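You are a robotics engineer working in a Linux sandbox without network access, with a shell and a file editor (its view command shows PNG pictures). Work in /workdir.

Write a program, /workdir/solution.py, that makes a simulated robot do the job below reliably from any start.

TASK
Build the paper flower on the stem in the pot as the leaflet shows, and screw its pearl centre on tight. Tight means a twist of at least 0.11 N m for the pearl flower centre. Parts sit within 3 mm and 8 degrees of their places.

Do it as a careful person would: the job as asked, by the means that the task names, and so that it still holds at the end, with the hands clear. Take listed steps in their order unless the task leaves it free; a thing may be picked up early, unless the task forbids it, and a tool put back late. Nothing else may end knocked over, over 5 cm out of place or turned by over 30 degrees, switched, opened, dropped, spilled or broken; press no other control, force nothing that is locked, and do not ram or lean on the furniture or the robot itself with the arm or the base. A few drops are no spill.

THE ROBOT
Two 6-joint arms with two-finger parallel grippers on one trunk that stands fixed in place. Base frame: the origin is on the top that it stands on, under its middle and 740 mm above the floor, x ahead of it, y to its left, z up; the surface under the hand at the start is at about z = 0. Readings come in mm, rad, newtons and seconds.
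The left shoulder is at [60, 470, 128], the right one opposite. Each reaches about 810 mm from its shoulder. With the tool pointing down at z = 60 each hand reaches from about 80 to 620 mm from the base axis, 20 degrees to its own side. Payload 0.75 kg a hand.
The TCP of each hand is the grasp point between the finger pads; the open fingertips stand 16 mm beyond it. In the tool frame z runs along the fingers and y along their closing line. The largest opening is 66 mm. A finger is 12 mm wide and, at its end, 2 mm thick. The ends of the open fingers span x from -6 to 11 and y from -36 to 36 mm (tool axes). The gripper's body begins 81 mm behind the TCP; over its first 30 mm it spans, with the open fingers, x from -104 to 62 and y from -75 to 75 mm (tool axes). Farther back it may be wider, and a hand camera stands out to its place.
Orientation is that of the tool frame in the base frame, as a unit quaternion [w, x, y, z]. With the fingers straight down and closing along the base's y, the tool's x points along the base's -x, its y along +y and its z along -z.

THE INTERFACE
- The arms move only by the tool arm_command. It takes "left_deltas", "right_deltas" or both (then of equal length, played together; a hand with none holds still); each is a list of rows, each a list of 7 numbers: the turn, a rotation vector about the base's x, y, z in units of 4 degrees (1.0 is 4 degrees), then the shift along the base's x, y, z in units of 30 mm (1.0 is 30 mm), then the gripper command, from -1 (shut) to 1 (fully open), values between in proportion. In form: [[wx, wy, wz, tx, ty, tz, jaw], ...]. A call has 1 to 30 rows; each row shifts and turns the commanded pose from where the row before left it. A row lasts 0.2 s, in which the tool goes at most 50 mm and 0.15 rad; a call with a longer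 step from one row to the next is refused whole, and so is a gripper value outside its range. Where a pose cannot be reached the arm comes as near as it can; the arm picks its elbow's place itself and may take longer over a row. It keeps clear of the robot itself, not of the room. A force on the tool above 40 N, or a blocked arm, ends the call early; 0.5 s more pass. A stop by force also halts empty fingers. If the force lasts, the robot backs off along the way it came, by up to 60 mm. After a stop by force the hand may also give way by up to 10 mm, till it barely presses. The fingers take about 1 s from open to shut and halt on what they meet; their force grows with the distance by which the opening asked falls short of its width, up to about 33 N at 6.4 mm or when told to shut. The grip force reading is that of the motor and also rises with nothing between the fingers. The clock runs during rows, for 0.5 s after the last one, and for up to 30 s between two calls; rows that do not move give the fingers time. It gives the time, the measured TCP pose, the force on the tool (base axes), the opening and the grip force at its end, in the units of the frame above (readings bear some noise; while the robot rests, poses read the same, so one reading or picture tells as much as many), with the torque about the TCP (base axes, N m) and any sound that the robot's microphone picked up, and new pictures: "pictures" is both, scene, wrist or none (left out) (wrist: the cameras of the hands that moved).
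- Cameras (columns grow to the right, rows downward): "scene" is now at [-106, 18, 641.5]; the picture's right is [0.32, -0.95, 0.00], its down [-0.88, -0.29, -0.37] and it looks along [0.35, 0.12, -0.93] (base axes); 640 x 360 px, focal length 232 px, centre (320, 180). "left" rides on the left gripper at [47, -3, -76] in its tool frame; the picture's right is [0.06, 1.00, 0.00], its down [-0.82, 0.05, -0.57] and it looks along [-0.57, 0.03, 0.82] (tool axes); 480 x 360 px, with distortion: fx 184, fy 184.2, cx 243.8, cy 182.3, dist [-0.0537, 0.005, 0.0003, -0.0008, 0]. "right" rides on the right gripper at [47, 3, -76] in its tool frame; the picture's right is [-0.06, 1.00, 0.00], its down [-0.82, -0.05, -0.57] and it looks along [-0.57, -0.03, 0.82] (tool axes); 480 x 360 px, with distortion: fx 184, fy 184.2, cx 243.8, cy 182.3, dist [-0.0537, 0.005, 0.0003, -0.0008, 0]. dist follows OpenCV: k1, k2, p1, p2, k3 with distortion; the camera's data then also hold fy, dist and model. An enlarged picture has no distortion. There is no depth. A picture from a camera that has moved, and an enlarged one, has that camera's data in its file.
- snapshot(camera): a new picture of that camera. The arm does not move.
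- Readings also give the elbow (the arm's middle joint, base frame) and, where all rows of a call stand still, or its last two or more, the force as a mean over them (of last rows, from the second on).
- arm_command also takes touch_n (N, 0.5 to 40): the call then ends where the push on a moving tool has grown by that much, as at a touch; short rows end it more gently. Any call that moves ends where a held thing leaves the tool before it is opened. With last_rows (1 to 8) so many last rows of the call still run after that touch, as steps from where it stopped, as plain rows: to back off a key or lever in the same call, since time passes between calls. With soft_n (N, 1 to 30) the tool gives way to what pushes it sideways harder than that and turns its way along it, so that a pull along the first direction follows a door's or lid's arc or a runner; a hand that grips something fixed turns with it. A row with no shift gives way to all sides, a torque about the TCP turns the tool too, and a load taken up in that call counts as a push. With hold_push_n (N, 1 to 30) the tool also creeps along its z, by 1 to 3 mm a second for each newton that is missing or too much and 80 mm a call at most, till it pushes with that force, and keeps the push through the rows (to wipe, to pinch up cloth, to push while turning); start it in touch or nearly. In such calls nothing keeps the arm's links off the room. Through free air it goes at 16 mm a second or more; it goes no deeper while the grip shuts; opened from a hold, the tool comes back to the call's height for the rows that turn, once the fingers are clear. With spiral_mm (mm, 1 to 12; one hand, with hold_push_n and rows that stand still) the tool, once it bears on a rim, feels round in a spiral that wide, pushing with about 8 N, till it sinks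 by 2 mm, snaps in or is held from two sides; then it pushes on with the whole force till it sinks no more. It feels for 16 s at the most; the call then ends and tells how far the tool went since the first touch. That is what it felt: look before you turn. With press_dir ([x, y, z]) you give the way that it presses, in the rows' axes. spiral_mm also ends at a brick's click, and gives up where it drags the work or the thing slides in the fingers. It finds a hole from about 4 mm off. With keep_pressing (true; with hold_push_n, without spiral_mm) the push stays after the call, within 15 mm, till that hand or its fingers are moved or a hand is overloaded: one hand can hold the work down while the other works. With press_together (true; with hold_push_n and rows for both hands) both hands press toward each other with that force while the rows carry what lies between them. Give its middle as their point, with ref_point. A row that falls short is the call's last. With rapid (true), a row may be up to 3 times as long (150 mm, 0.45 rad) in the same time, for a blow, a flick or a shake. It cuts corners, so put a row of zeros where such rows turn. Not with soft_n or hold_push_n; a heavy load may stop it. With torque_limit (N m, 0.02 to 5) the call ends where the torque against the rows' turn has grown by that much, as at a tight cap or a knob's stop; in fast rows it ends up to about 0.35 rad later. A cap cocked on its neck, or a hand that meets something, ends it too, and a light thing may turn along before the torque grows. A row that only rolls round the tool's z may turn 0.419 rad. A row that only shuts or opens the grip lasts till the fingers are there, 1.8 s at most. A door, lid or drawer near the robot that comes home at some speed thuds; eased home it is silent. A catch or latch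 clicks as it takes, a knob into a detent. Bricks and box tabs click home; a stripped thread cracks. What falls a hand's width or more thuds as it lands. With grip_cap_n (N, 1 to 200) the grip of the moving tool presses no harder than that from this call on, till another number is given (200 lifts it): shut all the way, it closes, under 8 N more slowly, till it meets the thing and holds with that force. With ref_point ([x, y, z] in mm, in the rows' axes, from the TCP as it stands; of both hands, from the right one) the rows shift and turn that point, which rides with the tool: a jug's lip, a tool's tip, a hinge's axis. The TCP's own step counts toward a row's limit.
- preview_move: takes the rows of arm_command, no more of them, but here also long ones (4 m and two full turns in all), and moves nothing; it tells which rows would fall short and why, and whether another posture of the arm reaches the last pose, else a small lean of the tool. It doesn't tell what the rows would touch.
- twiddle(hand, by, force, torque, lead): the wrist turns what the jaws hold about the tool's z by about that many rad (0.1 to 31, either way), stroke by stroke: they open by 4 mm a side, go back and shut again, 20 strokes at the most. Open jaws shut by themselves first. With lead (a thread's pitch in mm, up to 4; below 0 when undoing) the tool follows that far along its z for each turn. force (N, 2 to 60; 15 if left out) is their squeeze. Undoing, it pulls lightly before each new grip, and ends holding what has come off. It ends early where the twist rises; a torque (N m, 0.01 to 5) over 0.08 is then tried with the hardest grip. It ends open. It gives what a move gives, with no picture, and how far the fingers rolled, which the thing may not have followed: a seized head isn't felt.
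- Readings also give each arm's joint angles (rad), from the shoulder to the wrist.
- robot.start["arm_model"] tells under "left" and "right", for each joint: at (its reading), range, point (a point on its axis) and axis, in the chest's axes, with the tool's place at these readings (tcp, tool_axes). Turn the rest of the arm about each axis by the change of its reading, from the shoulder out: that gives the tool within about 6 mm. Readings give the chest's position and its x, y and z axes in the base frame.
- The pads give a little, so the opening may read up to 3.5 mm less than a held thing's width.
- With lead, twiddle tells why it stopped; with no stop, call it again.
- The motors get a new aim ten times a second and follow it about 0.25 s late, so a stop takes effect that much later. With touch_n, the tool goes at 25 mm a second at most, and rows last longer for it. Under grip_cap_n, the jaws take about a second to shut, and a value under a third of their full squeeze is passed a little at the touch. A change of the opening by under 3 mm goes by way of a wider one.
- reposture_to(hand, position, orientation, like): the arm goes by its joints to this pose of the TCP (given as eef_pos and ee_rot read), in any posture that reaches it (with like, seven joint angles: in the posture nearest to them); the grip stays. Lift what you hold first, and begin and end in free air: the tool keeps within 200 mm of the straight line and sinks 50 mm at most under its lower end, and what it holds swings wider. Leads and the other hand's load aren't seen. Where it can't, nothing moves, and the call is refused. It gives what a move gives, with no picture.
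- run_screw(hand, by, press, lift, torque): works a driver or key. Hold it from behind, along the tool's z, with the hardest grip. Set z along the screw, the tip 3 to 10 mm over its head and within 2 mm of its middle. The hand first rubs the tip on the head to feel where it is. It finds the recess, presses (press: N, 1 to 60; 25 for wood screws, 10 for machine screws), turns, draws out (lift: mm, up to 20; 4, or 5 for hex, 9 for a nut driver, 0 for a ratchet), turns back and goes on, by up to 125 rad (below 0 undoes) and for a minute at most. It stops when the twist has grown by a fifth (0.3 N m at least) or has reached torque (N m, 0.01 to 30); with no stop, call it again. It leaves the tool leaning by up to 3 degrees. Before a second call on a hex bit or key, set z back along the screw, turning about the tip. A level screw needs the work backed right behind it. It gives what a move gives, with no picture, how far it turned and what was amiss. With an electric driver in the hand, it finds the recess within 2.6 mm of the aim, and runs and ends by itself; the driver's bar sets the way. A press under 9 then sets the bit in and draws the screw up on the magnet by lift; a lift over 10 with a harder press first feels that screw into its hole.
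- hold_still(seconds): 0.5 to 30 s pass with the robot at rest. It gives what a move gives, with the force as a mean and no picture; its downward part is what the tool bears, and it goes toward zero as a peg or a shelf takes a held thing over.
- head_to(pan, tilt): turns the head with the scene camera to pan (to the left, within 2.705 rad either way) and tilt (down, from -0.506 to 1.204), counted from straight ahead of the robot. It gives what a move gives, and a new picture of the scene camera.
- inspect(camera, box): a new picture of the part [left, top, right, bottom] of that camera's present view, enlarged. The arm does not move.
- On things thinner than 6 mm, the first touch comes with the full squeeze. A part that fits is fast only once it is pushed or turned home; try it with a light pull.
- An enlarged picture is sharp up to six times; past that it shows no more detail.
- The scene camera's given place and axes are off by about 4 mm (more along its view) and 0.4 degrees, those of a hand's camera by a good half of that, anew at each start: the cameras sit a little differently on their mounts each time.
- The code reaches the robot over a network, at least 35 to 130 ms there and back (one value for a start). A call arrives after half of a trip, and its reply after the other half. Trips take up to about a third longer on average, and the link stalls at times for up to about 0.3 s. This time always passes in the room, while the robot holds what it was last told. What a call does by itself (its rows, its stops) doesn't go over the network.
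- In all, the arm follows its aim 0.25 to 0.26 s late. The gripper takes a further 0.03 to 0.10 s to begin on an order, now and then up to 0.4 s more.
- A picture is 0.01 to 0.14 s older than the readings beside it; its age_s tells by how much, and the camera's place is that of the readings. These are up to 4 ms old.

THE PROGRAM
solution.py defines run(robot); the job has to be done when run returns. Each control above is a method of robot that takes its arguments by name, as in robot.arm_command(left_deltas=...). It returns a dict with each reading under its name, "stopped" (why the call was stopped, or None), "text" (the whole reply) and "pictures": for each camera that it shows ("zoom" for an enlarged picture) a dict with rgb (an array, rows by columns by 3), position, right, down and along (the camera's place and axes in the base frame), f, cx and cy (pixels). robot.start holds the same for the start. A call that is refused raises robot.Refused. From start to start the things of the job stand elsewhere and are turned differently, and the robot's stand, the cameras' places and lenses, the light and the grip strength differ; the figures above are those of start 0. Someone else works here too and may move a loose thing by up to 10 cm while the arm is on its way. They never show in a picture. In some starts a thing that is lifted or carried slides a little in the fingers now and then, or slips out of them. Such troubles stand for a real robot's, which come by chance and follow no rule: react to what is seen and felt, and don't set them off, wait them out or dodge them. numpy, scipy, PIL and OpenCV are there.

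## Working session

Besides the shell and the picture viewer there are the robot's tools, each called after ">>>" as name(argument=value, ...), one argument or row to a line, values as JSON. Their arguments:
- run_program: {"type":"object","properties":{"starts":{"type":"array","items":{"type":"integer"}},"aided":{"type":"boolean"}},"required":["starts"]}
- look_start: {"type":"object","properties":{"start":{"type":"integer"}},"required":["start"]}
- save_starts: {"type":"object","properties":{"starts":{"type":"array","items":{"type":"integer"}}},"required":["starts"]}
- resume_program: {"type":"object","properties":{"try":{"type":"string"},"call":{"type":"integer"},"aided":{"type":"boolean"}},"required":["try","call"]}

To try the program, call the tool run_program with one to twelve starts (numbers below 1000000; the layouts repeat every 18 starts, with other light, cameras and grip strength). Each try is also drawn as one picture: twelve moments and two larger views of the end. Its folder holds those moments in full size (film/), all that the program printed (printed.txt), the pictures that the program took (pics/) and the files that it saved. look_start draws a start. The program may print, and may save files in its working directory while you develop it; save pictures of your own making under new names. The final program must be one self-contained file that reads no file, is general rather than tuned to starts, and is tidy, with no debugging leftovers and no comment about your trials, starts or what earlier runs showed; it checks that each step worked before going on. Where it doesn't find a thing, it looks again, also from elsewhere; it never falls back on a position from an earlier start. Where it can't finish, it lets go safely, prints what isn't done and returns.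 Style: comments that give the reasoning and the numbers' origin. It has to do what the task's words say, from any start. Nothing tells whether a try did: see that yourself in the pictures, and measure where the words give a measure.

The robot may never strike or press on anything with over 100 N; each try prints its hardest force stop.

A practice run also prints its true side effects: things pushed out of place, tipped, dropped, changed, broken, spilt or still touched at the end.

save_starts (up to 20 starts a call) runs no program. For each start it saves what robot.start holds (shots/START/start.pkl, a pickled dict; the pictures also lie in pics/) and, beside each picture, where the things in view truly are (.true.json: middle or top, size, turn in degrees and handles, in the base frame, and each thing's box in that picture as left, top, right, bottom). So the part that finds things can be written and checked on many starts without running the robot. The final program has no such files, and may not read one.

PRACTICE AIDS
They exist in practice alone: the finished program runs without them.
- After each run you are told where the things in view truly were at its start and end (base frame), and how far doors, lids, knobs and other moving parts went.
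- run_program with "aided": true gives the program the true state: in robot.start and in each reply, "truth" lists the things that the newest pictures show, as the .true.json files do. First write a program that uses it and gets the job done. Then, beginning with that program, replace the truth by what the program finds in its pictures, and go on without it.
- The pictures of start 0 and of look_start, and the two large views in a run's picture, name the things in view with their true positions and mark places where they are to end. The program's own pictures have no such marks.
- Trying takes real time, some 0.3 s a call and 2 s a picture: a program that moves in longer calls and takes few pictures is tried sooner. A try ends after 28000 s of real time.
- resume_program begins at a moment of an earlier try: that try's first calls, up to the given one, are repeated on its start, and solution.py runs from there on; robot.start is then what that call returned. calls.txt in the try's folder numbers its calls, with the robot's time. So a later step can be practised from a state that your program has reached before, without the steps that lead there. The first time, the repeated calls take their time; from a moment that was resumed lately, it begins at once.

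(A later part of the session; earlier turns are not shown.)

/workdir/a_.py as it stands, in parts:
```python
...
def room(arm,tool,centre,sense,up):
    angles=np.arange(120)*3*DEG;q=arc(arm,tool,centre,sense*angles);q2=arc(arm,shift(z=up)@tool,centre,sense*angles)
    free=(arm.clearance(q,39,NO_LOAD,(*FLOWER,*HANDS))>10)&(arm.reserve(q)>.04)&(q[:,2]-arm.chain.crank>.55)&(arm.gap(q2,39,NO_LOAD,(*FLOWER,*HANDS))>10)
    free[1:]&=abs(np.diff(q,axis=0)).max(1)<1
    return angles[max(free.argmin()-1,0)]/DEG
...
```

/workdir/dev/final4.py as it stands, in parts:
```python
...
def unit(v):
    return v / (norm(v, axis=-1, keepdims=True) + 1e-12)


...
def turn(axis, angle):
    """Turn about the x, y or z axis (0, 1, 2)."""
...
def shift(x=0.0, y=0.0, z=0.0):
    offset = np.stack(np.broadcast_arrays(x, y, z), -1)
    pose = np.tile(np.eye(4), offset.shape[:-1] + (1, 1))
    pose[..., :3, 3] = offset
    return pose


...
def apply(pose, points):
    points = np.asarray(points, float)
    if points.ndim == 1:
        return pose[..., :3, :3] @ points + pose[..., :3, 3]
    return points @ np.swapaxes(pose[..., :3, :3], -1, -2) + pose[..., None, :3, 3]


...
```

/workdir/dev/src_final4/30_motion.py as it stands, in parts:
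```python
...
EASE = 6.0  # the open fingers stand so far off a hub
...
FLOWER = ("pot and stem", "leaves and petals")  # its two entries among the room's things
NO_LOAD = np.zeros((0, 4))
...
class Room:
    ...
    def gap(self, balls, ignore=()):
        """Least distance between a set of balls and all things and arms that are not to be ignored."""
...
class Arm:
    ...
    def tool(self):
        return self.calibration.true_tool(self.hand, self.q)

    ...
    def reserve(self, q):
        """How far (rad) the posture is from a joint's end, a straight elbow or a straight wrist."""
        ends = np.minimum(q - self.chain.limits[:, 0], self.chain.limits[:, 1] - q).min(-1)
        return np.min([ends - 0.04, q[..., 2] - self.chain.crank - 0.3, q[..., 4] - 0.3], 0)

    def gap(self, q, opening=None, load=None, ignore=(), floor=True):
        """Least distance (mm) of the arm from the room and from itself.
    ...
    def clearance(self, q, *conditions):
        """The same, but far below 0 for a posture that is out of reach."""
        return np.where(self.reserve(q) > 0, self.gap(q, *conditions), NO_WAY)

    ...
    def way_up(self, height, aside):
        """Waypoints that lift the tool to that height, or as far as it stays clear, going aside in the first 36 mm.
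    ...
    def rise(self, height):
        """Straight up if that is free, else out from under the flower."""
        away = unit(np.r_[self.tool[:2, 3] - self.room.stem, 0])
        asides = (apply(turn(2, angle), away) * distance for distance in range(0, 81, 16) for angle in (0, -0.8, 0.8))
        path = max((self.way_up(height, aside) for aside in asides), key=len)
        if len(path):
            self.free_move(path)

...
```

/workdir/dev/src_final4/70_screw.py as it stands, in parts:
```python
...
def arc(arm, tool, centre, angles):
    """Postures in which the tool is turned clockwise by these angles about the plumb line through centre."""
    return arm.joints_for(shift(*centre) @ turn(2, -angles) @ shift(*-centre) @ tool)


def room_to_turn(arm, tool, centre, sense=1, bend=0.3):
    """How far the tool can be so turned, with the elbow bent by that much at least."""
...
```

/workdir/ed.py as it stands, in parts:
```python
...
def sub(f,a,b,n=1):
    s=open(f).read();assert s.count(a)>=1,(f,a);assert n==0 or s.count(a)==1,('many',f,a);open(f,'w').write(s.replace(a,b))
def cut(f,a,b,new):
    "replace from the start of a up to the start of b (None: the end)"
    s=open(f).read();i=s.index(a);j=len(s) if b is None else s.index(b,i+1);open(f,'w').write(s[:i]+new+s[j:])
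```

```bash
cd /workdir && cat src/*.py > solution.py && grep -n "def way_up" -A48 src/30_motion.py && cat ed.py && cat py
```

```text
236:    def way_up(self, height, aside):
237-        """Waypoints that lift the tool to that height, or as far as it stays clear, going aside in the first 36 mm.
238-        Where the arm is too short for that, the hand tips back as the shoulder lifts it."""
239-        lifts = np.arange(0, max(height - self.tool[2, 3], 1), 12.0)
240-        moves, path = np.outer(lifts, UP) + np.outer(np.minimum(lifts / 36, 1), aside), [self.q]
241-        for q, step in zip(self.joints_for(shift(*moves[1:].T) @ self.tool), np.diff(moves, axis=0)):
242-            reaches = self.reserve(q) > min(self.reserve(path[-1]), 0)
243-            path.append(q if reaches else path[-1] + self.steer(FINGERTIPS, path[-1], step))
244-        over_stem = norm(self.tool[:2, 3] - self.room.stem) < 40
245-        gaps = self.gap(np.array(path), ignore=FLOWER if over_stem else (), floor=False)
246-        # It has to draw away from what it touches at first, and to keep 4 mm from all else.
247-        least = np.minimum(gaps[0] + lifts / 6, np.clip(gaps[0], 0, 8)) - 4
248-        return np.array(path)[np.logical_and.accumulate(gaps >= least)][1:]
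249-
250-    def rise(self, height):
251-        """Straight up if that is free, else out from under the flower."""
252-        away = unit(np.r_[self.tool[:2, 3] - self.room.stem, 0])
253-        asides = (apply(turn(2, angle), away) * distance for distance in range(0, 81, 16) for angle in (0, -0.8, 0.8))
254-        path = max((self.way_up(height, aside) for aside in asides), key=len)
255-        if len(path):
256-            self.free_move(path)
257-
258-    def rates(self, point, q):
259-        """How fast a point of the tool moves with each joint (mm per rad)."""
260-        places = apply(self.calibration.true_tool(self.hand, q + np.eye(7, 6) * 1e-3), point)
261-        return (places[:6] - places[6]) * 1e3
262-
263-    @property
264-    def strain(self):
265-        """How far each joint's aim lies beyond what friction accounts for: it presses on something."""
266-        low, high = self.dead_band(self.q)
267-        return self.aim - np.clip(self.aim, self.q - high, self.q - low)
268-
269-    def steer(self, point, q, step):
270-        """Turns of the joints that move a point of the tool by that step. The shoulder sets its height. The two
271-        light wrist joints steer it: they stick least, and on their short lever a slip counts least."""
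272-        turns = np.zeros(6)
273-        turns[[1, 3, 4]] = np.linalg.solve(self.rates(point, q)[[1, 3, 4]].T, step)
274-        return turns
275-
276-    def nudge(self, point, step):
277-        """Move a point of the tool a little or, where it is held back, press that much harder."""
278-        turns = self.strain + self.steer(point, self.q, step)
279-        turns[1] *= step[2] != 0
280-        self.follow([self.q + turns], leave=(0, 2, 5))
281-
282-    def settle(self, point, target, tolerance):
283-        """Bring a point of the tool over the target."""
284-        for _ in range(8):
import os
os.chdir('/workdir')
def sub(f,a,b,n=1):
    s=open(f).read();assert s.count(a)>=1,(f,a);assert n==0 or s.count(a)==1,('many',f,a);open(f,'w').write(s.replace(a,b))
def cut(f,a,b,new):
    "replace from the start of a up to the start of b (None: the end)"
    s=open(f).read();i=s.index(a);j=len(s) if b is None else s.index(b,i+1);open(f,'w').write(s[:i]+new+s[j:])
#!/bin/bash
export OMP_NUM_THREADS=1 OPENBLAS_NUM_THREADS=1 PYTHONPATH=$PYTHONPATH:/workdir
cd /workdir; exec python "$@"
```

```bash
cd /workdir && cat src/70_screw.py
```

```text
# ------------------------------------------------------------------------------------------------
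# Screwing the pearl on
# ------------------------------------------------------------------------------------------------

# Once the pearl is seated, the twist grows by 0.011 N m a degree. The torque of the last joint tells when it is past
# TIGHT, unless something gives first. The pot turns along from 0.14 N m on or, pressed down with 7 N, from 0.25.
# The pads ride over the pearl's corners from 0.2 to 0.3 N m on, as the grip is weak or strong.
TIGHT = 0.11
PITCH = 1.25  # the thread is M8

# A way to turn: the step between two checks; how far before the middle of the hand's range a stroke may begin, and
# how long it may be; the press (N); and the twist (N m) and the turn of the pot at either of which it ends.
# In the middle of the range, shoulder and elbow stand still, so their friction does not spoil the press.
Way = namedtuple("Way", "step back longest press twist follow")
RUN_DOWN = Way(10 * DEG, 180 * DEG, 360 * DEG, 3.0, 0.02, 2.5 * DEG)
TIGHTEN = Way(4 * DEG, 20 * DEG, 28 * DEG, 7.0, TIGHT + 0.02, 3.5 * DEG)

# A hand on the pearl. Its strokes run from yaw + swing to yaw - swing.
# frictions: the torques (N m) of its last joint while the pearl ran free.
Wrench = namedtuple("Wrench", "grip yaw swing frictions")
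USUAL_FRICTIONS = [-0.02, 0.04, 0.1] * 2  # to begin with: the joint's own 0.04 N m, with a wide scatter


class Resistance(namedtuple("Resistance", "twist follow", defaults=(0.0, 0.0))):
    """What a stroke has met: the least that the twist can have been, and how far the pot turned along."""

    def ends(self, way):
        return self.twist > way.twist or self.follow > way.follow


def least_twist(torques, frictions):
    """The mean of these torques of the last joint beyond its friction, less three standard errors.
    No single reading counts for more than 0.3 N m."""
    return np.minimum(torques - np.median(frictions), 0.3).mean() - 3 * np.std(frictions) / np.sqrt(len(torques))


def arc(arm, tool, centre, angles):
    """Postures in which the tool is turned clockwise by these angles about the plumb line through centre."""
    return arm.joints_for(shift(*centre) @ turn(2, -angles) @ shift(*-centre) @ tool)


def room_to_turn(arm, tool, centre, sense=1, bend=0.3):
    """How far the tool can be so turned, with the elbow bent by that much at least."""
    angles = np.arange(120) * 3 * DEG
    q = arc(arm, tool, centre, sense * angles)
    free = ((arm.clearance(q, 2 * (PEARL.radius + EASE), NO_LOAD, (*FLOWER, *HANDS)) > 10)
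            & (arm.reserve(q) > 0.04) & (q[:, 2] - arm.chain.crank > bend))
    free[1:] &= abs(np.diff(q, axis=0)).max(1) < 1
    return angles[max(free.argmin() - 1, 0)]


class Screwing(Threading):
    """One hand turns the pearl by its flats, like a wrench, and presses the pot down as it does so."""

    def choose_wrenches(self, centre):
        """One for each way. For running down, long strokes count most. For tightening, a hand that leans little,
        since its last joint feels the twist best. A nearly straight elbow steers badly."""
        choices = []
        for arm, lean in itertools.product(self.arms, PEARL_LEANS):
            hold, (x, y, _) = hold_of(PEARL, lean, 0), centre - arm.chain.shoulder
            tool = shift(*centre) @ turn(2, np.arctan2(y, x)) @ inverse(hold)
            back, ahead = (room_to_turn(arm, tool, centre, sense, 0.55) for sense in (-1, 1))
            if back + ahead > 50 * DEG:  # that leaves a stroke of 15 degrees, however the flats stand
                merit = min(merits(arm, shift(z=32) @ tool, PEARL, FLOWER), 0) - abs(lean)
                yaw, swing = np.arctan2(y, x) + (back - ahead) / 2, (back + ahead) / 2
                choices.append((merit, Wrench(Grip(arm, hold), yaw, swing, list(USUAL_FRICTIONS))))
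        return {way: best_of([(merit + worth * wrench.swing, wrench) for merit, wrench in choices],
                             "no hand can turn the pearl")[0] for way, worth in ((RUN_DOWN, 1), (TIGHTEN, 0.05))}

    def fit_wrench(self, wrench, height):
        """Bring the open hand down round the pearl, whose lower face is at about that height. Gives its pose."""
        self.withdraw()
        guess = shift(*self.stem_for(wrench.grip.arm)[:2], height) @ turn(2, wrench.yaw)
        return upright(PEARL, self.reach(PEARL, guess, wrench.grip))

    def turn_back(self, wrench, pose, way):
        """Swing the open hand back round the pearl, by a whole number of its twelve flats. Gives the pearl's pose."""
        (arm, hold), centre = wrench.grip, pose[:3, 3]
        angle = (min(wrench.swing, way.back) - wrap(yaw_of(pose) - wrench.yaw)) // (30 * DEG) * 30 * DEG
        pose = pose @ turn(2, angle)
        arm.free_move(arc(arm, pose @ inverse(hold), centre, np.linspace(angle, 0, int(abs(angle) / 0.12) + 3)[1:]))
        arm.rest()
        sighting = sight_pearl(self.eyes.zoom_on(arm.hand, centre + UP * 12, 24), pose, 9)
        if sighting.quality < SURE:
            raise Setback("the pearl is not where it was")
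        pose[:3, 3] = upright(PEARL, sighting.pose)[:3, 3]
        self.survey.note_pot(pose[:3, 3] - self.offsets[arm.hand])
        return pose

    def stroke_path(self, arm, angle, way):
        """Waypoints, two to a step, that bear down on the held pearl and turn it clockwise by that angle."""
        point, tool = arm.hold[:3, 3], arm.tool
        angles = np.linspace(0, angle, 2 * int(angle / way.step + 0.9) + 1)
        if norm(point[:2]) < 2 and tilt_of(tool) > 176 * DEG:  # the last joint alone does it
            path = arm.q + np.outer(angles, np.eye(6)[5]) * arm.chain.sense
        else:
            path = arc(arm, tool, apply(tool, point), angles)
        return path - np.array([arm.rates(point, q)[:, 2] for q in path]) * way.press / STIFFNESS

    @staticmethod
    def drive(arm, path):
        if arm.follow(path):
            raise Setback("the hand was stopped while it turned the pearl")
        arm.check_grip()

    def drive_to_stop(self, wrench, path, way):
        """Go step by step, feeling the twist and watching the pot, till the resistance ends this way. Gives it."""
        arm, met = wrench.grip.arm, Resistance()
        self.drive(arm, path[:1])
        gravel, pot_turns, torques = self.survey.sight_gravel(), [0.0], []
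        for step in path[1:].reshape(-1, 2, 6):
            self.drive(arm, step)
            torques.append(arm.roll_torque)
            pot_turns.append(self.survey.pot_turn(gravel, pot_turns[-1]))
            counts = range(1 if way is RUN_DOWN else 2, min(len(torques), 5) + 1)
            met = Resistance(max([met.twist] + [least_twist(torques[-count:], wrench.frictions) for count in counts]),
                             max(met.follow, pot_turns[-1] - min(pot_turns[-5:])))
            if met.ends(way):
                return met
        if way is RUN_DOWN:
            wrench.frictions.extend(torques)
        return met

    def stroke(self, wrench, pose, way):
        """Swing back, grip the pearl, turn it and let go. Gives its new pose and the resistance that was met."""
        arm, pose, met = wrench.grip.arm, self.turn_back(wrench, pose, way), Resistance()
        self.grasp(PEARL, pose, wrench.grip)
        angle = min(wrench.swing + wrap(yaw_of(pose) - wrench.yaw), way.longest)
        path = self.stroke_path(arm, angle, way)
        gap = pose[2, 3] - self.stem_for(arm)[2] - seat_of(PEARL)
        if way is RUN_DOWN and gap - PITCH * angle / (2 * np.pi) > 1.5:  # the camera errs by a millimetre at most
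            self.drive(arm, path)
        else:
            met = self.drive_to_stop(wrench, path, way)
        pose = pose @ turn(2, yaw_of(arm.tool @ arm.hold) - yaw_of(pose))
        if way is TIGHTEN:
            arm.rest()  # or the open fingers would sink onto the stamens
        arm.release()
        return pose, met

    def screw_on(self):
        """Run the pearl down its six turns of thread, then tighten it with a fresh grip: till the wrist has felt
        enough twist or, if the pot or the pads give before that, twice. Gives the resistance of those strokes."""
        wrenches = self.choose_wrenches(self.survey.pot + UP * seat_of(PEARL))
        pose, wrench, way, hard = shift(z=seat_of(PEARL) + 7), None, RUN_DOWN, []
        for _ in range(60):
            if wrench is not wrenches[way]:
                wrench = wrenches[way]
                pose = self.fit_wrench(wrench, pose[2, 3])
            pose, met = self.stroke(wrench, pose, way)
            seated = met.ends(RUN_DOWN)
            if seated and way is TIGHTEN:
                hard.append(met)
                if met.twist > TIGHTEN.twist or len(hard) == 2:
                    return Resistance(max(each.twist for each in hard), sum(each.follow for each in hard))
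            way = TIGHTEN if seated else RUN_DOWN
        raise Setback("the pearl does not get tight")
```

```bash
cd /workdir && sed -n 1,236p src/30_motion.py; grep -n "rise(" src/*.py
```

```text
# ------------------------------------------------------------------------------------------------
# Moving the arms
# ------------------------------------------------------------------------------------------------

class Setback(Exception):
    """A step did not work. The caller looks again and retries, or gives up."""


FULL_OPENING = 66.0
EASE = 6.0  # the open fingers stand so far off a hub
# The hand without its fingers as balls (x, y, z, radius in tool axes), read off side views of it:
# rail, camera, bracket, motor, wrist.
HAND_BALLS = np.array([[2, y, -86, 22] for y in (-60, -30, 0, 30, 60)]
                      + [[52, 0, -83, 12], [33, 0, -88, 10], [-89, 0, -116, 30], [-55, 0, -122, 22],
                         [-10, 0, -115, 30], [0, 0, -160, 38], [0, 0, -200, 40]], float)
# One finger; y counts outward from its pad.
FINGER_BALLS = np.array([[3, 1, 11, 5], [3, 4, 0, 10], [3, 9, -20, 17], [3, 14, -46, 27]], float)
STIFFNESS = np.array([250, 250, 280, 60, 90, 10]) * 1e3  # N mm per rad of each joint, measured by pressing on the bench
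FLOWER = ("pot and stem", "leaves and petals")  # its two entries among the room's things
NO_LOAD = np.zeros((0, 4))
NO_WAY = -999.0  # the clearance, or the merit, of a posture that will not do
# What is fixed to the bench, as upright cylinders (x, y, radius, bottom, top): the foot, clamp and
# leaning pole of the head's mast, and the arms' feet with the berth that the robot itself gives them.
FIXTURES = np.array([[0, 0, 52, 0, 25], [0, 0, 40, 0, 95]]
                    + [[-0.25 * z + 10, 0, 32, z, z + 60] for z in range(60, 660, 60)]
                    + [[60, y, 104, 0, 210] for y in (-470, 470)], float)
# Boxes (low corner, high corner): the back and side walls; and, with y counted from the middle of the
# left board, the neighbour's end of the bench with its tray of shirts.
WALLS = np.array([[[735, -999, 0], [999, 999, 999]], [[-999, -999, 0], [999, -640, 999]]], float)
NEIGHBOUR = np.array([[[195, 170, 0], [600, 999, 50]], [[205, 185, 0], [600, 999, 130]]], float)
LEAFLET_SIZE = (420, 297)  # A3
LEAFLET_STAND = shift(z=8) @ turn(1, 30 * DEG)  # its easel, seen from the middle of the lower edge


def tip_corners(opening):
    """The ends of the two pads, in tool axes."""
    return list(itertools.product((-2, 9), (-opening / 2, opening / 2), FINGERTIPS[2:]))


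def box_gap(points, low, high):
    """Distance of each point from a box; below 0 inside it."""
    beyond = np.maximum(low - points, points - high)
    return norm(np.maximum(beyond, 0), axis=-1) + np.minimum(beyond.max(-1), 0)


class Room:
    """What the arms have to keep clear of."""

    def __init__(self):
        self.boxes = WALLS
        self.leaflet = None
        self.things = {}  # upright cylinders for each thing
        self.arms = {}

    @property
    def stem(self):
        return self.things[FLOWER[0]][0, :2]

    def gap(self, balls, ignore=()):
        """Least distance between a set of balls and all things and arms that are not to be ignored."""
        points = balls[..., :3]
        gap = np.min([box_gap(points, *box) for box in self.boxes], 0)
        if self.leaflet is not None:
            half, height = LEAFLET_SIZE[0] / 2, LEAFLET_SIZE[1]
            gap = np.minimum(gap, box_gap(apply(inverse(self.leaflet), points), [0, -half, -8], [200, half, height]))
        for x, y, radius, bottom, top in np.concatenate(
                [FIXTURES] + [shape for thing, shape in self.things.items() if thing not in ignore]):
            aside = np.hypot(points[..., 0] - x, points[..., 1] - y) - radius
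            above = np.maximum(points[..., 2] - top, bottom - points[..., 2])
            gap = np.minimum(gap, np.where((aside > 0) & (above > 0), np.hypot(aside, above), np.maximum(aside, above)))
        for other in self.arms.values():
            if other.hand not in ignore:
                for *centre, radius in other.balls(other.q, FULL_OPENING):
                    gap = np.minimum(gap, norm(points - centre, axis=-1) - radius - 10)
        return (gap - balls[..., 3]).min(-1)


class Arm:
    """One arm, steered by its joints so that their friction can be allowed for."""

    def __init__(self, robot, hand, calibration, room):
        self.robot, self.hand, self.calibration, self.room = robot, hand, calibration, room
        self.chain = calibration.chains[hand]
        self.side = np.sign(self.chain.shoulder[1])
        self.opening = FULL_OPENING  # as last ordered
        self.held, self.hold = None, None  # the part in the fingers, and its pose in tool axes
        self.mishaps = []  # postures in which something has gone wrong
        self.berth = 121.0  # the robot refuses to aim a fingertip within 118 mm of the middle of the arm's foot
        self.note(robot.start)
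        self.aim = self.q - np.mean(self.dead_band(self.q), 0)  # where the motors are taken to be aiming
        self.aim_weight = 2  # how many moves' worth of evidence there is for that
        room.arms[hand] = self

    def note(self, reply):
        self.q = read_joints(self.hand, reply)
        self.width = reply[self.hand + "_gripper_width"]
        self.roll_torque = -self.chain.forward(self.q)[:3, 2] @ reply[self.hand + "_wrist_torque"]  # of the last joint

    @property
    def tool(self):
        return self.calibration.true_tool(self.hand, self.q)

    @property
    def load(self):
        """Balls of what is held, in tool axes."""
        return self.held.balls_at(self.hold) if self.held else NO_LOAD

    def joints_for(self, tool):
        return self.calibration.joints_for(self.hand, tool)

    def dead_band(self, q):
        """Reading minus aim of each joint after turning up, and after turning down (measured by
        stepping each to and fro). In between, friction holds the joint."""
        low = np.zeros(np.shape(q)) + [-3.3, -5.3, -5.4, -3.3, -2.7, -3.7]
        high = np.zeros(np.shape(q)) + [2.8, 14.1, 5.5, 3.3, 5.7, 3.7]
        low[..., 1:3] += [28, 7] * self.chain.levers(q)  # sag and friction grow with the load
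        high[..., 1:3] += [85, 25] * self.chain.levers(q)
        return low / 1000, high / 1000

    def balls(self, q, opening, load=None):
        """Fingers, hand, forearm, upper arm and load as balls in the base frame."""
        fingers = (FINGER_BALLS + [0, opening / 2, 0, 0])[:, None] * [[1, 1, 1, 1], [1, -1, 1, 1]]
        local = np.concatenate([fingers.reshape(-1, 4), HAND_BALLS, self.load if load is None else load])
        elbow, wrist, _ = self.chain.links(q)
        links = [wrist + (elbow - wrist) * share for share in (0.15, 0.3, 0.5, 0.75, 1)] + [self.chain.corner(q)]
        centres = np.concatenate([np.stack(links, -2),
                                  apply(self.calibration.true_tool(self.hand, q), local[:, :3])], -2)
        radii = np.broadcast_to(np.r_[36, 34, 30, 34, 42, 42, local[:, 3]], centres.shape[:-1])
        return np.concatenate([centres, radii[..., None]], -1)

    def way_out(self, tool, opening):
        """The shift that this pose needs for the fingertips, where the motors take them to be, to keep their berth."""
        tips = apply(self.chain.forward(self.joints_for(tool)), tip_corners(opening))
        tips = (tips - self.chain.shoulder) * [1, 1, 0]
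        return unit(tips.mean(-2)) * np.maximum(self.berth - norm(tips, axis=-1).min(-1, keepdims=True), 0)

    def reserve(self, q):
        """How far (rad) the posture is from a joint's end, a straight elbow or a straight wrist."""
        ends = np.minimum(q - self.chain.limits[:, 0], self.chain.limits[:, 1] - q).min(-1)
        return np.min([ends - 0.04, q[..., 2] - self.chain.crank - 0.3, q[..., 4] - 0.3], 0)

    def gap(self, q, opening=None, load=None, ignore=(), floor=True):
        """Least distance (mm) of the arm from the room and from itself.
        Without floor, the fingertips and the load may come down to the bench."""
        balls = self.balls(q, max(self.opening, self.width) if opening is None else opening, load)
        body = balls[..., 10:14 + len(HAND_BALLS), :]  # from the fingers' roots to the wrist
        low = balls if floor else body
        gap = np.minimum(self.room.gap(balls, (self.hand, *ignore)), (low[..., 2] - low[..., 3]).min(-1) - BOARD_TOP)
        for k in range(3):
            apart = norm(body[..., :-3, :3] - balls[..., k:k + 1, :3], axis=-1) - body[..., :-3, 3]
            gap = np.minimum(gap, 3 * (apart.min(-1) - balls[..., k, 3]))  # known well, so it counts threefold
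        return gap

    def clearance(self, q, *conditions):
        """The same, but far below 0 for a posture that is out of reach."""
        return np.where(self.reserve(q) > 0, self.gap(q, *conditions), NO_WAY)

    def follow(self, path, leave=()):
        """Play joint waypoints, one a row. A joint that is to turn is aimed at the edge of its dead band,
        any other at the middle, where it stays put. The joints listed in leave keep their aims."""
        held, sense, aims = self.q.copy(), np.zeros(6), [self.aim]
        for q in np.clip(path, *(self.chain.limits + [0.015, -0.015]).T):
            turning = (abs(q - held) > 0.001) | ((q - held) * sense > 0)
            sense = np.where(turning, np.sign(q - held), sense)
            held = np.where(turning, q, held)
            low, high = self.dead_band(held)
            aim = held - (low + high) / 2 + sense * (high - low) / 2
            aim[list(leave)] = self.aim[list(leave)]
            aims += list(self.spaced(aims[-1], aim, 48, 0.145))  # a row may be 50 mm and 0.15 rad long
        return self.play(aims[1:] + aims[-1:])  # the arm needs a row more to get there

    def rest(self):
        """Take the pull off all joints, so that the arm does not creep on."""
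        self.follow([self.q])

    def play(self, aims):
        """Send the motors through these aims. Tells why they were stopped on the way, if they were."""
        for first in range(0, len(aims), 30):
            part = np.array([self.aim, *aims[first:first + 30]])
            poses = self.chain.forward(part)
            rows = np.c_[rotvec(poses[1:] @ inverse(poses[:-1])) / (4 * DEG), np.diff(poses[:, :3, 3], axis=0) / 30,
                         np.full(len(part) - 1, 2 * self.opening / FULL_OPENING - 1)]
            reply = self.robot.arm_command(**{self.hand + "_deltas": rows.tolist()})
            self.note(reply)
            self.aim = part[-1]
            if reply["stopped"] or "as far as the arm can" in reply["text"]:
                self.lose_aim()
                if norm((self.tool[:3, 3] - self.chain.shoulder)[:2]) < self.berth + 30:
                    self.berth += 2  # stopped next to its foot: keep farther off from now on
                return reply["stopped"] or "it cannot go that far"
        return None

    def lose_aim(self):
        """The robot has set the aim by itself, to where the arm was."""
        self.aim, self.aim_weight = self.q - np.clip(0, *self.dead_band(self.q)), 0.3

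    def mend_aim(self, before):
        """After a free move, each joint that turned shows where the motors are really aiming. Stick-slip scatters
        that by 4 mrad, so it is averaged: over few moves where the arm is nearly straight, since there
        a millimetre's drift of the aim is worth 10 mrad at the elbow."""
        low, high = self.dead_band(self.q)
        lag, turned = self.q - self.aim, self.q - before
        expected = np.where(turned > 0.003, low, np.where(turned < -0.003, high, np.clip(lag, low, high)))
        memory = 3 if self.q[2] - self.chain.crank < 0.9 else 15
        self.aim_weight = min(self.aim_weight + 1, memory) if abs(lag - expected).max() < 0.05 else 1.3
        self.aim = self.aim + (lag - expected) / self.aim_weight

    def spaced(self, start, end, stride, angle):
        """Waypoints after start, so close that the tool moves by stride (mm) and angle at most."""
        poses = self.chain.forward(np.linspace(start, end, 9))
        need = max(norm(np.diff(poses[:, :3, 3], axis=0), axis=1).max() / stride,
                   norm(rotvec(poses[1:] @ inverse(poses[:-1])), axis=1).max() / angle,
                   abs(end - start).max() / 8 / 0.15)
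        return np.linspace(start, end, int(need * 8) + 2)[1:]

    def free_move(self, path):
        """Follow a path on which nothing should be met."""
        before = self.q if len(path) < 3 else path[-3]
        stop = self.follow(path)
        if stop:
            raise Setback(f"the {self.hand} arm was stopped: {stop}")
        self.mend_aim(before if len(path) < 3 else before + self.q - path[-1])

    def glide(self, tool, stride=12.0):
        """Move the tool on a straight line, by stride (mm) a row."""
        start = self.tool
        count = int(max(norm((tool - start)[:3, 3]) / stride, norm(rotvec(tool @ inverse(start))) / 0.08)) + 1
        path = self.joints_for(np.array([between(start, tool, (k + 1) / count) for k in range(count)]))
        if self.reserve(path).min() < min(self.reserve(self.q), 0) - 0.12:
            raise Setback(f"the {self.hand} arm cannot reach that far")
        self.free_move(path)
        self.rest()

    def way_up(self, height, aside):
src/30_motion.py:250:    def rise(self, height):
src/60_job.py:66:            arm.rise(STEM_TOP + 70)
src/60_job.py:127:        grip.arm.rise(HOVER)
src/60_job.py:160:        arm.rise(120)
src/60_job.py:200:            arm.rise(HOVER + 30)
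```

```bash
cd /workdir && cat src/80_job.py; grep -n "def withdraw" -A25 src/60_job.py
```

```text
# ------------------------------------------------------------------------------------------------
# The job
# ------------------------------------------------------------------------------------------------

ALLOWED_TURN = 8 * DEG  # by the task
MISTURN = 4.5 * DEG  # more is corrected; the rest is left for the camera's error and the drag of tightening
ATTEMPTS = 9  # at each step


class Job(Screwing):
    """The leaflet's steps, with their checks and second attempts."""

    def __init__(self, robot):
        super().__init__(robot)
        self.troubles = (Setback, robot.Refused, np.linalg.LinAlgError)
        self.tight = False

    def square_up(self):
        """See that the topmost part is in its place. A ring that is turned wrongly is turned right."""
        part = self.survey.stack[-1]
        for last_look in (False, False, True):
            self.withdraw()
            pose = self.survey.check_stack()
            if last_look or part not in TURNS or abs(self.misturn(part, pose)) < MISTURN:
                break
            self.empty_hands()
            self.align(part, pose)

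    def put_on(self, part):
        """One step of the leaflet. It can be begun again from wherever a setback has left it."""
        survey = self.survey
        for missing in PARTS[len(survey.stack):PARTS.index(part)]:
            self.put_on(missing)
        if part not in survey.stack:
            if part in survey.handled and CALYX in survey.stack:
                self.fetch(part)
                self.square_up()  # a dropped part may brush the flower as it falls, and as it is lifted again
            arm = self.fetch(part)
            yaw = self.bring_to_stem(arm)
            if part is PEARL:
                self.start_pearl(arm, yaw)
                survey.stack.append(part)
                # The thread has to take hold before the fingers let go.
                angle = room_to_turn(arm, arm.tool, (arm.tool @ arm.hold)[:3, 3])
                self.drive(arm, self.stroke_path(arm, angle, RUN_DOWN))
            else:
                self.thread_on(arm, yaw)
                survey.stack.append(part)
                self.let_down(arm, yaw)
        self.square_up()
        if part is PEARL:
            met = self.screw_on()
            print(f"The wrist felt a twist of at least {met.twist:.2f} N m on the pearl, "
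                  f"and the pot turned along by {met.follow / DEG:.0f} degrees.")
            self.tight = True

    def empty_hands(self):
        self.withdraw()
        for arm in self.arms:
            if arm.held:
                self.put_down(arm)
                self.survey.stand_back()

    def persist(self, step, *arguments):
        """After a setback, look at everything anew and try again; every second time with a fresh grip."""
        for attempt in range(ATTEMPTS):
            try:
                if attempt:
                    self.withdraw()
                    if self.survey.pot is not None:
                        self.survey.take_stock()
                    if attempt % 2 == 0:
                        self.empty_hands()
                return step(*arguments)
            except self.troubles as trouble:
                print(f"Setback: {trouble}.")
                for arm in self.arms:
                    arm.mishaps.append(arm.q)
        raise Setback(f"{ATTEMPTS} attempts have failed")

    def build(self):
        self.persist(self.survey.calibrate)
        self.persist(self.survey.take_stock)
        for part in PARTS:
            if part in (LEAVES, PURPLE):
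                self.persist(self.make_room, part)
            self.persist(self.put_on, part)
        self.persist(self.withdraw)

    def flaws(self):
        """A last look at the finished flower: tightening drags the rings round a little. The calyx is hidden by now."""
        self.survey.check_stack()
        for ring in (PURPLE, PINK, WHITE):
            sighting = self.survey.examine("scene", ring, self.survey.pot)
            if sighting and abs(self.misturn(ring, sighting.pose)) > ALLOWED_TURN:
                yield f"the {ring.name} is turned by {self.misturn(ring, sighting.pose) / DEG:.0f} degrees"

    def give_up(self):
        for part in PARTS[len(self.survey.stack):]:
            print(f"Not done: the {part.name} is not on the stem.")
        if not self.tight:
            print("Not done: the pearl is not screwed tight.")
        for _ in range(3):
            try:
                return self.empty_hands()
            except self.troubles as trouble:
                print(f"The hands are not clear yet: {trouble}.")


def run(robot):
    job = Job(robot)
    try:
        job.build()
        flaws = "; ".join(job.flaws())
        print(f"Not done: {flaws}." if flaws else "Done: all eight parts are on the stem, and the pearl is tight.")
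    except job.troubles as trouble:
        print(f"Giving up: {trouble}.")
        job.give_up()
60:    def withdraw(self):
61-        """Let go of all but a part that is being carried, and clear the head's view."""
62-        for arm in self.arms:
63-            if arm.held and (arm.held in self.survey.stack or not arm.grips):
64-                arm.rest()
65-                arm.release()
66-            arm.rise(STEM_TOP + 70)
67-        self.survey.stand_back()
68-
69-    def bench_merits(self, arm, part, tools):
70-        """How well the hand can come down to these poses, with both fingertips level and above the bench."""
71-        ignore = (part, FLOWER[1]) if self.survey.places[part][2] > SOIL_TOP else (part,)  # and what it lies on
72-        merit = np.min([merits(arm, shift(z=z) @ tools, part, ignore) for z in (0, 30, 70)], 0)
73-        opening = 2 * (part.radius + EASE)
74-        corners = apply(tools, tip_corners(opening))
75-        too_low = np.maximum(self.calibration.floor(corners, 1.0) - corners[..., 2], 0).max(-1)
76-        return merit - 5 * too_low - norm(arm.way_out(tools, opening), axis=-1) - 20 * abs(tools[..., 2, 1])
77-
78-    def reach(self, part, pose, grip, views=()):
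79-        """Bring the open fingers round the part, and give its pose. There are two looks on the way down,
80-        at the angle of the grasp, so that what errors are left cancel."""
81-        arm, hold = grip
82-        arm.opening = FULL_OPENING
83-        above = max(STEM_TOP - seat_of(part), 32) if part in self.survey.stack else 70
84-        arm.travel(arm.joints_for(tool_round(part, pose, grip, above)))
85-        # Over a ring the fingertips stop 4 mm short. The stamens stand 3.5 mm higher than petals do.
```

```bash
cd /workdir && cat > e_.py <<'EOF'
from ed import *
f='src/30_motion.py'
sub(f,"def way_up(self, height, aside):","def way_up(self, height, aside, ignore=()):")
sub(f,"""        over_stem = norm(self.tool[:2, 3] - self.room.stem) < 40
        gaps = self.gap(np.array(path), ignore=FLOWER if over_stem else (), floor=False)
""","""        gaps = self.gap(np.array(path), ignore=ignore, floor=False)
""")
cut(f,"    def rise(self, height):","        if len(path):",'''    def rise(self, height):
        """From the stem straight up, since the fingers may be round a part of the flower.
        From elsewhere straight up if that is free, else out from under the flower."""
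        away = np.r_[self.tool[:2, 3] - self.room.stem, 0]
        if norm(away) < 40:
            path = self.way_up(height, np.zeros(3), FLOWER)
        else:
            path = max((self.way_up(height, apply(turn(2, angle), unit(away)) * distance)
                        for distance in range(0, 81, 16) for angle in (0, -0.8, 0.8)), key=len)
''')
f='src/70_screw.py'
cut(f,"def room_to_turn","    free[1:] &=",'''def room_to_turn(arm, tool, centre, sense=1, bend=0.3):
    """How far the tool can be so turned, with the elbow bent by that much at least, and still be lifted off."""
    angles = np.arange(120) * 3 * DEG
    q, lifted = (arc(arm, shift(z=lift) @ tool, centre, sense * angles) for lift in (0, 44))  # the pearl and the pads
    open_hand = (2 * (PEARL.radius + EASE), NO_LOAD, (*FLOWER, *HANDS))
    free = ((np.minimum(arm.clearance(q, *open_hand), arm.gap(lifted, *open_hand)) > 10)
            & (arm.reserve(q) > 0.04) & (q[:, 2] - arm.chain.crank > bend))
''')
EOF
./py e_.py && awk 'length>120' src/*.py; grep -n "PEARL *=" -A2 src/*.py | head; grep -n "def travel" -A60 src/30_motion.py; grep -n "def stand_back" -A22 src/50_survey.py
```

```text
src/40_shapes.py:222:PEARL = Pearl("pearl", CREAM, 14.0)
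src/40_shapes.py-223-PARTS = (LEAVES, SLEEVE, CALYX, PURPLE, PINK, WHITE, STAMENS, PEARL)  # the leaflet's steps 2 to 9
src/40_shapes.py-224-
342:    def travel(self, goal):
343-        """Go to a posture by a clear way."""
344-        for _ in range(3):
345-            corners = [self.q] + self.route(goal)
346-            path = np.concatenate([self.spaced(a, b, 35, 0.125) for a, b in zip(corners, corners[1:])])
347-            self.free_move(path)
348-            if abs(self.q - goal).max() < 0.03:
349-                return
350-        raise Setback(f"the {self.hand} arm does not get to its goal")
351-
352-    def park(self):
353-        """Up and out to its own side, where the arm hides nothing from the head. A load stays over the bench."""
354-        goal = self.chain.solve(shift(250, (300 if self.held else 480) * self.side, 300) @ turn(1, 165 * DEG))
355-        if abs(self.q - goal).max() > 0.1:
356-            self.travel(goal)
357-
358-    def set_opening(self, opening):
359-        self.opening = opening
360-        rows = [[0.0] * 6 + [2 * opening / FULL_OPENING - 1]] * 2
361-        self.note(self.robot.arm_command(**{self.hand + "_deltas": rows}))
362-
363-    def release(self):
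364-        self.set_opening(self.held.breadth(self.hold) + 2 * EASE)
365-        self.held = None
366-
367-    @property
368-    def grips(self):
369-        return -4.5 < self.width - self.held.breadth(self.hold) < 2.5  # the pads give by up to 3.5 mm
370-
371-    def check_grip(self):
372-        if not self.grips:
373-            raise Setback(f"the {self.held.name} is not in the fingers")
374-
375-
376-class Eyes:
377-    """Takes pictures."""
378-
379-    def __init__(self, robot, calibration, room):
380-        self.robot, self.calibration, self.room = robot, calibration, room
381-        self.wide = {camera: View(picture, camera, calibration) for camera, picture in robot.start["pictures"].items()}
382-
383-    def turn_head(self, pan, tilt):
384-        picture = self.robot.head_to(pan=pan, tilt=tilt)["pictures"]["scene"]
385-        self.wide["scene"] = View(picture, "scene", self.calibration)
386-        return self.wide["scene"]
387-
388-    def snapshot(self, camera):
389-        self.wide[camera] = View(self.robot.snapshot(camera=camera)["pictures"][camera], camera, self.calibration)
390-        return self.wide[camera]
391-
392-    def zoom(self, camera, points):
393-        """An enlarged picture that holds these points."""
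394-        wide = self.wide[camera]
395-        if camera == "scene":
396-            pose = self.calibration.camera_poses([wide])[0]
397-        else:
398-            pose = self.room.arms[camera].tool @ self.calibration.mount(camera)
399-        pixels = np.clip(wide.project(points, pose), 0, wide.size)
400-        size = wide.size * np.clip((np.ptp(pixels, axis=0) / wide.size).max(), 1 / 6, 0.95)  # sharp up to six times
401-        corner = np.clip((pixels.min(0) + pixels.max(0) - size) / 2, 0, wide.size - size)
402-        box = np.round(np.r_[corner, corner + size]).astype(int).tolist()
38:    def stand_back(self):
39-        """Clear the head's view. Anything may have moved since it last looked."""
40-        for arm in sorted(self.room.arms.values(), key=lambda arm: -arm.tool[2, 3]):
41-            arm.park()
42-        self.overview = []
43-
44-    def calibrate(self):
45-        """One look at the boards by the head, then nine by each hand from different postures."""
46-        calibration = self.calibration
47-        calibration.reset()  # if this is a second attempt, a board may have been moved since the first
48-        # Until the stem is seen, the arms keep above all of the ground that both of them reach.
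49-        self.room.things[FLOWER[0]] = np.array([[300, -30, 220, 0, STEM_TOP]])
50-        self.stand_back()
51-        view = self.eyes.turn_head(0, 1.05)
52-        if not (calibration.find_boards(view) and calibration.add(view)):
53-            raise Setback("the two boards are not to be seen")
54-        self.room.boxes = np.r_[WALLS, NEIGHBOUR + calibration.board_poses()[0][:3, 3] * [0, 1, 0]]
55-        self.find_leaflet()
56-        for arm, board in zip(self.room.arms.values(), calibration.board_poses()):
57-            good = 0
58-            for _ in range(20):
59-                target = board[:3, 3] * [1, self.random.uniform(0, 1), 1]
60-                if good < 9 and self.look_at(arm, target, self.random.uniform(300, 420), (5, 35)):
```

```bash
cd /workdir && cat > e_.py <<'EOF'
from ed import *
f='src/70_screw.py'
sub(f,'''    """How far the tool can be so turned, with the elbow bent by that much at least, and still be lifted off."""''',
'''    """How far the tool can be so turned, with the elbow bent by that much at least. Wherever it stops, the hand
    must be able to rise by 44 mm, which takes the fingertips above the pearl."""''')
sub(f,"  # the pearl and the pads","")
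EOF
./py e_.py && awk 'length>120' src/*.py; cat src/*.py > solution.py && ./py -m py_compile solution.py && cp solution.py dev/final5.py && rm -rf dev/src_final5 && cp -r src dev/src_final5 && ./py -m pyflakes solution.py; wc -l solution.py
```

```text
2265 solution.py
python3.13: No module named pyflakes
```

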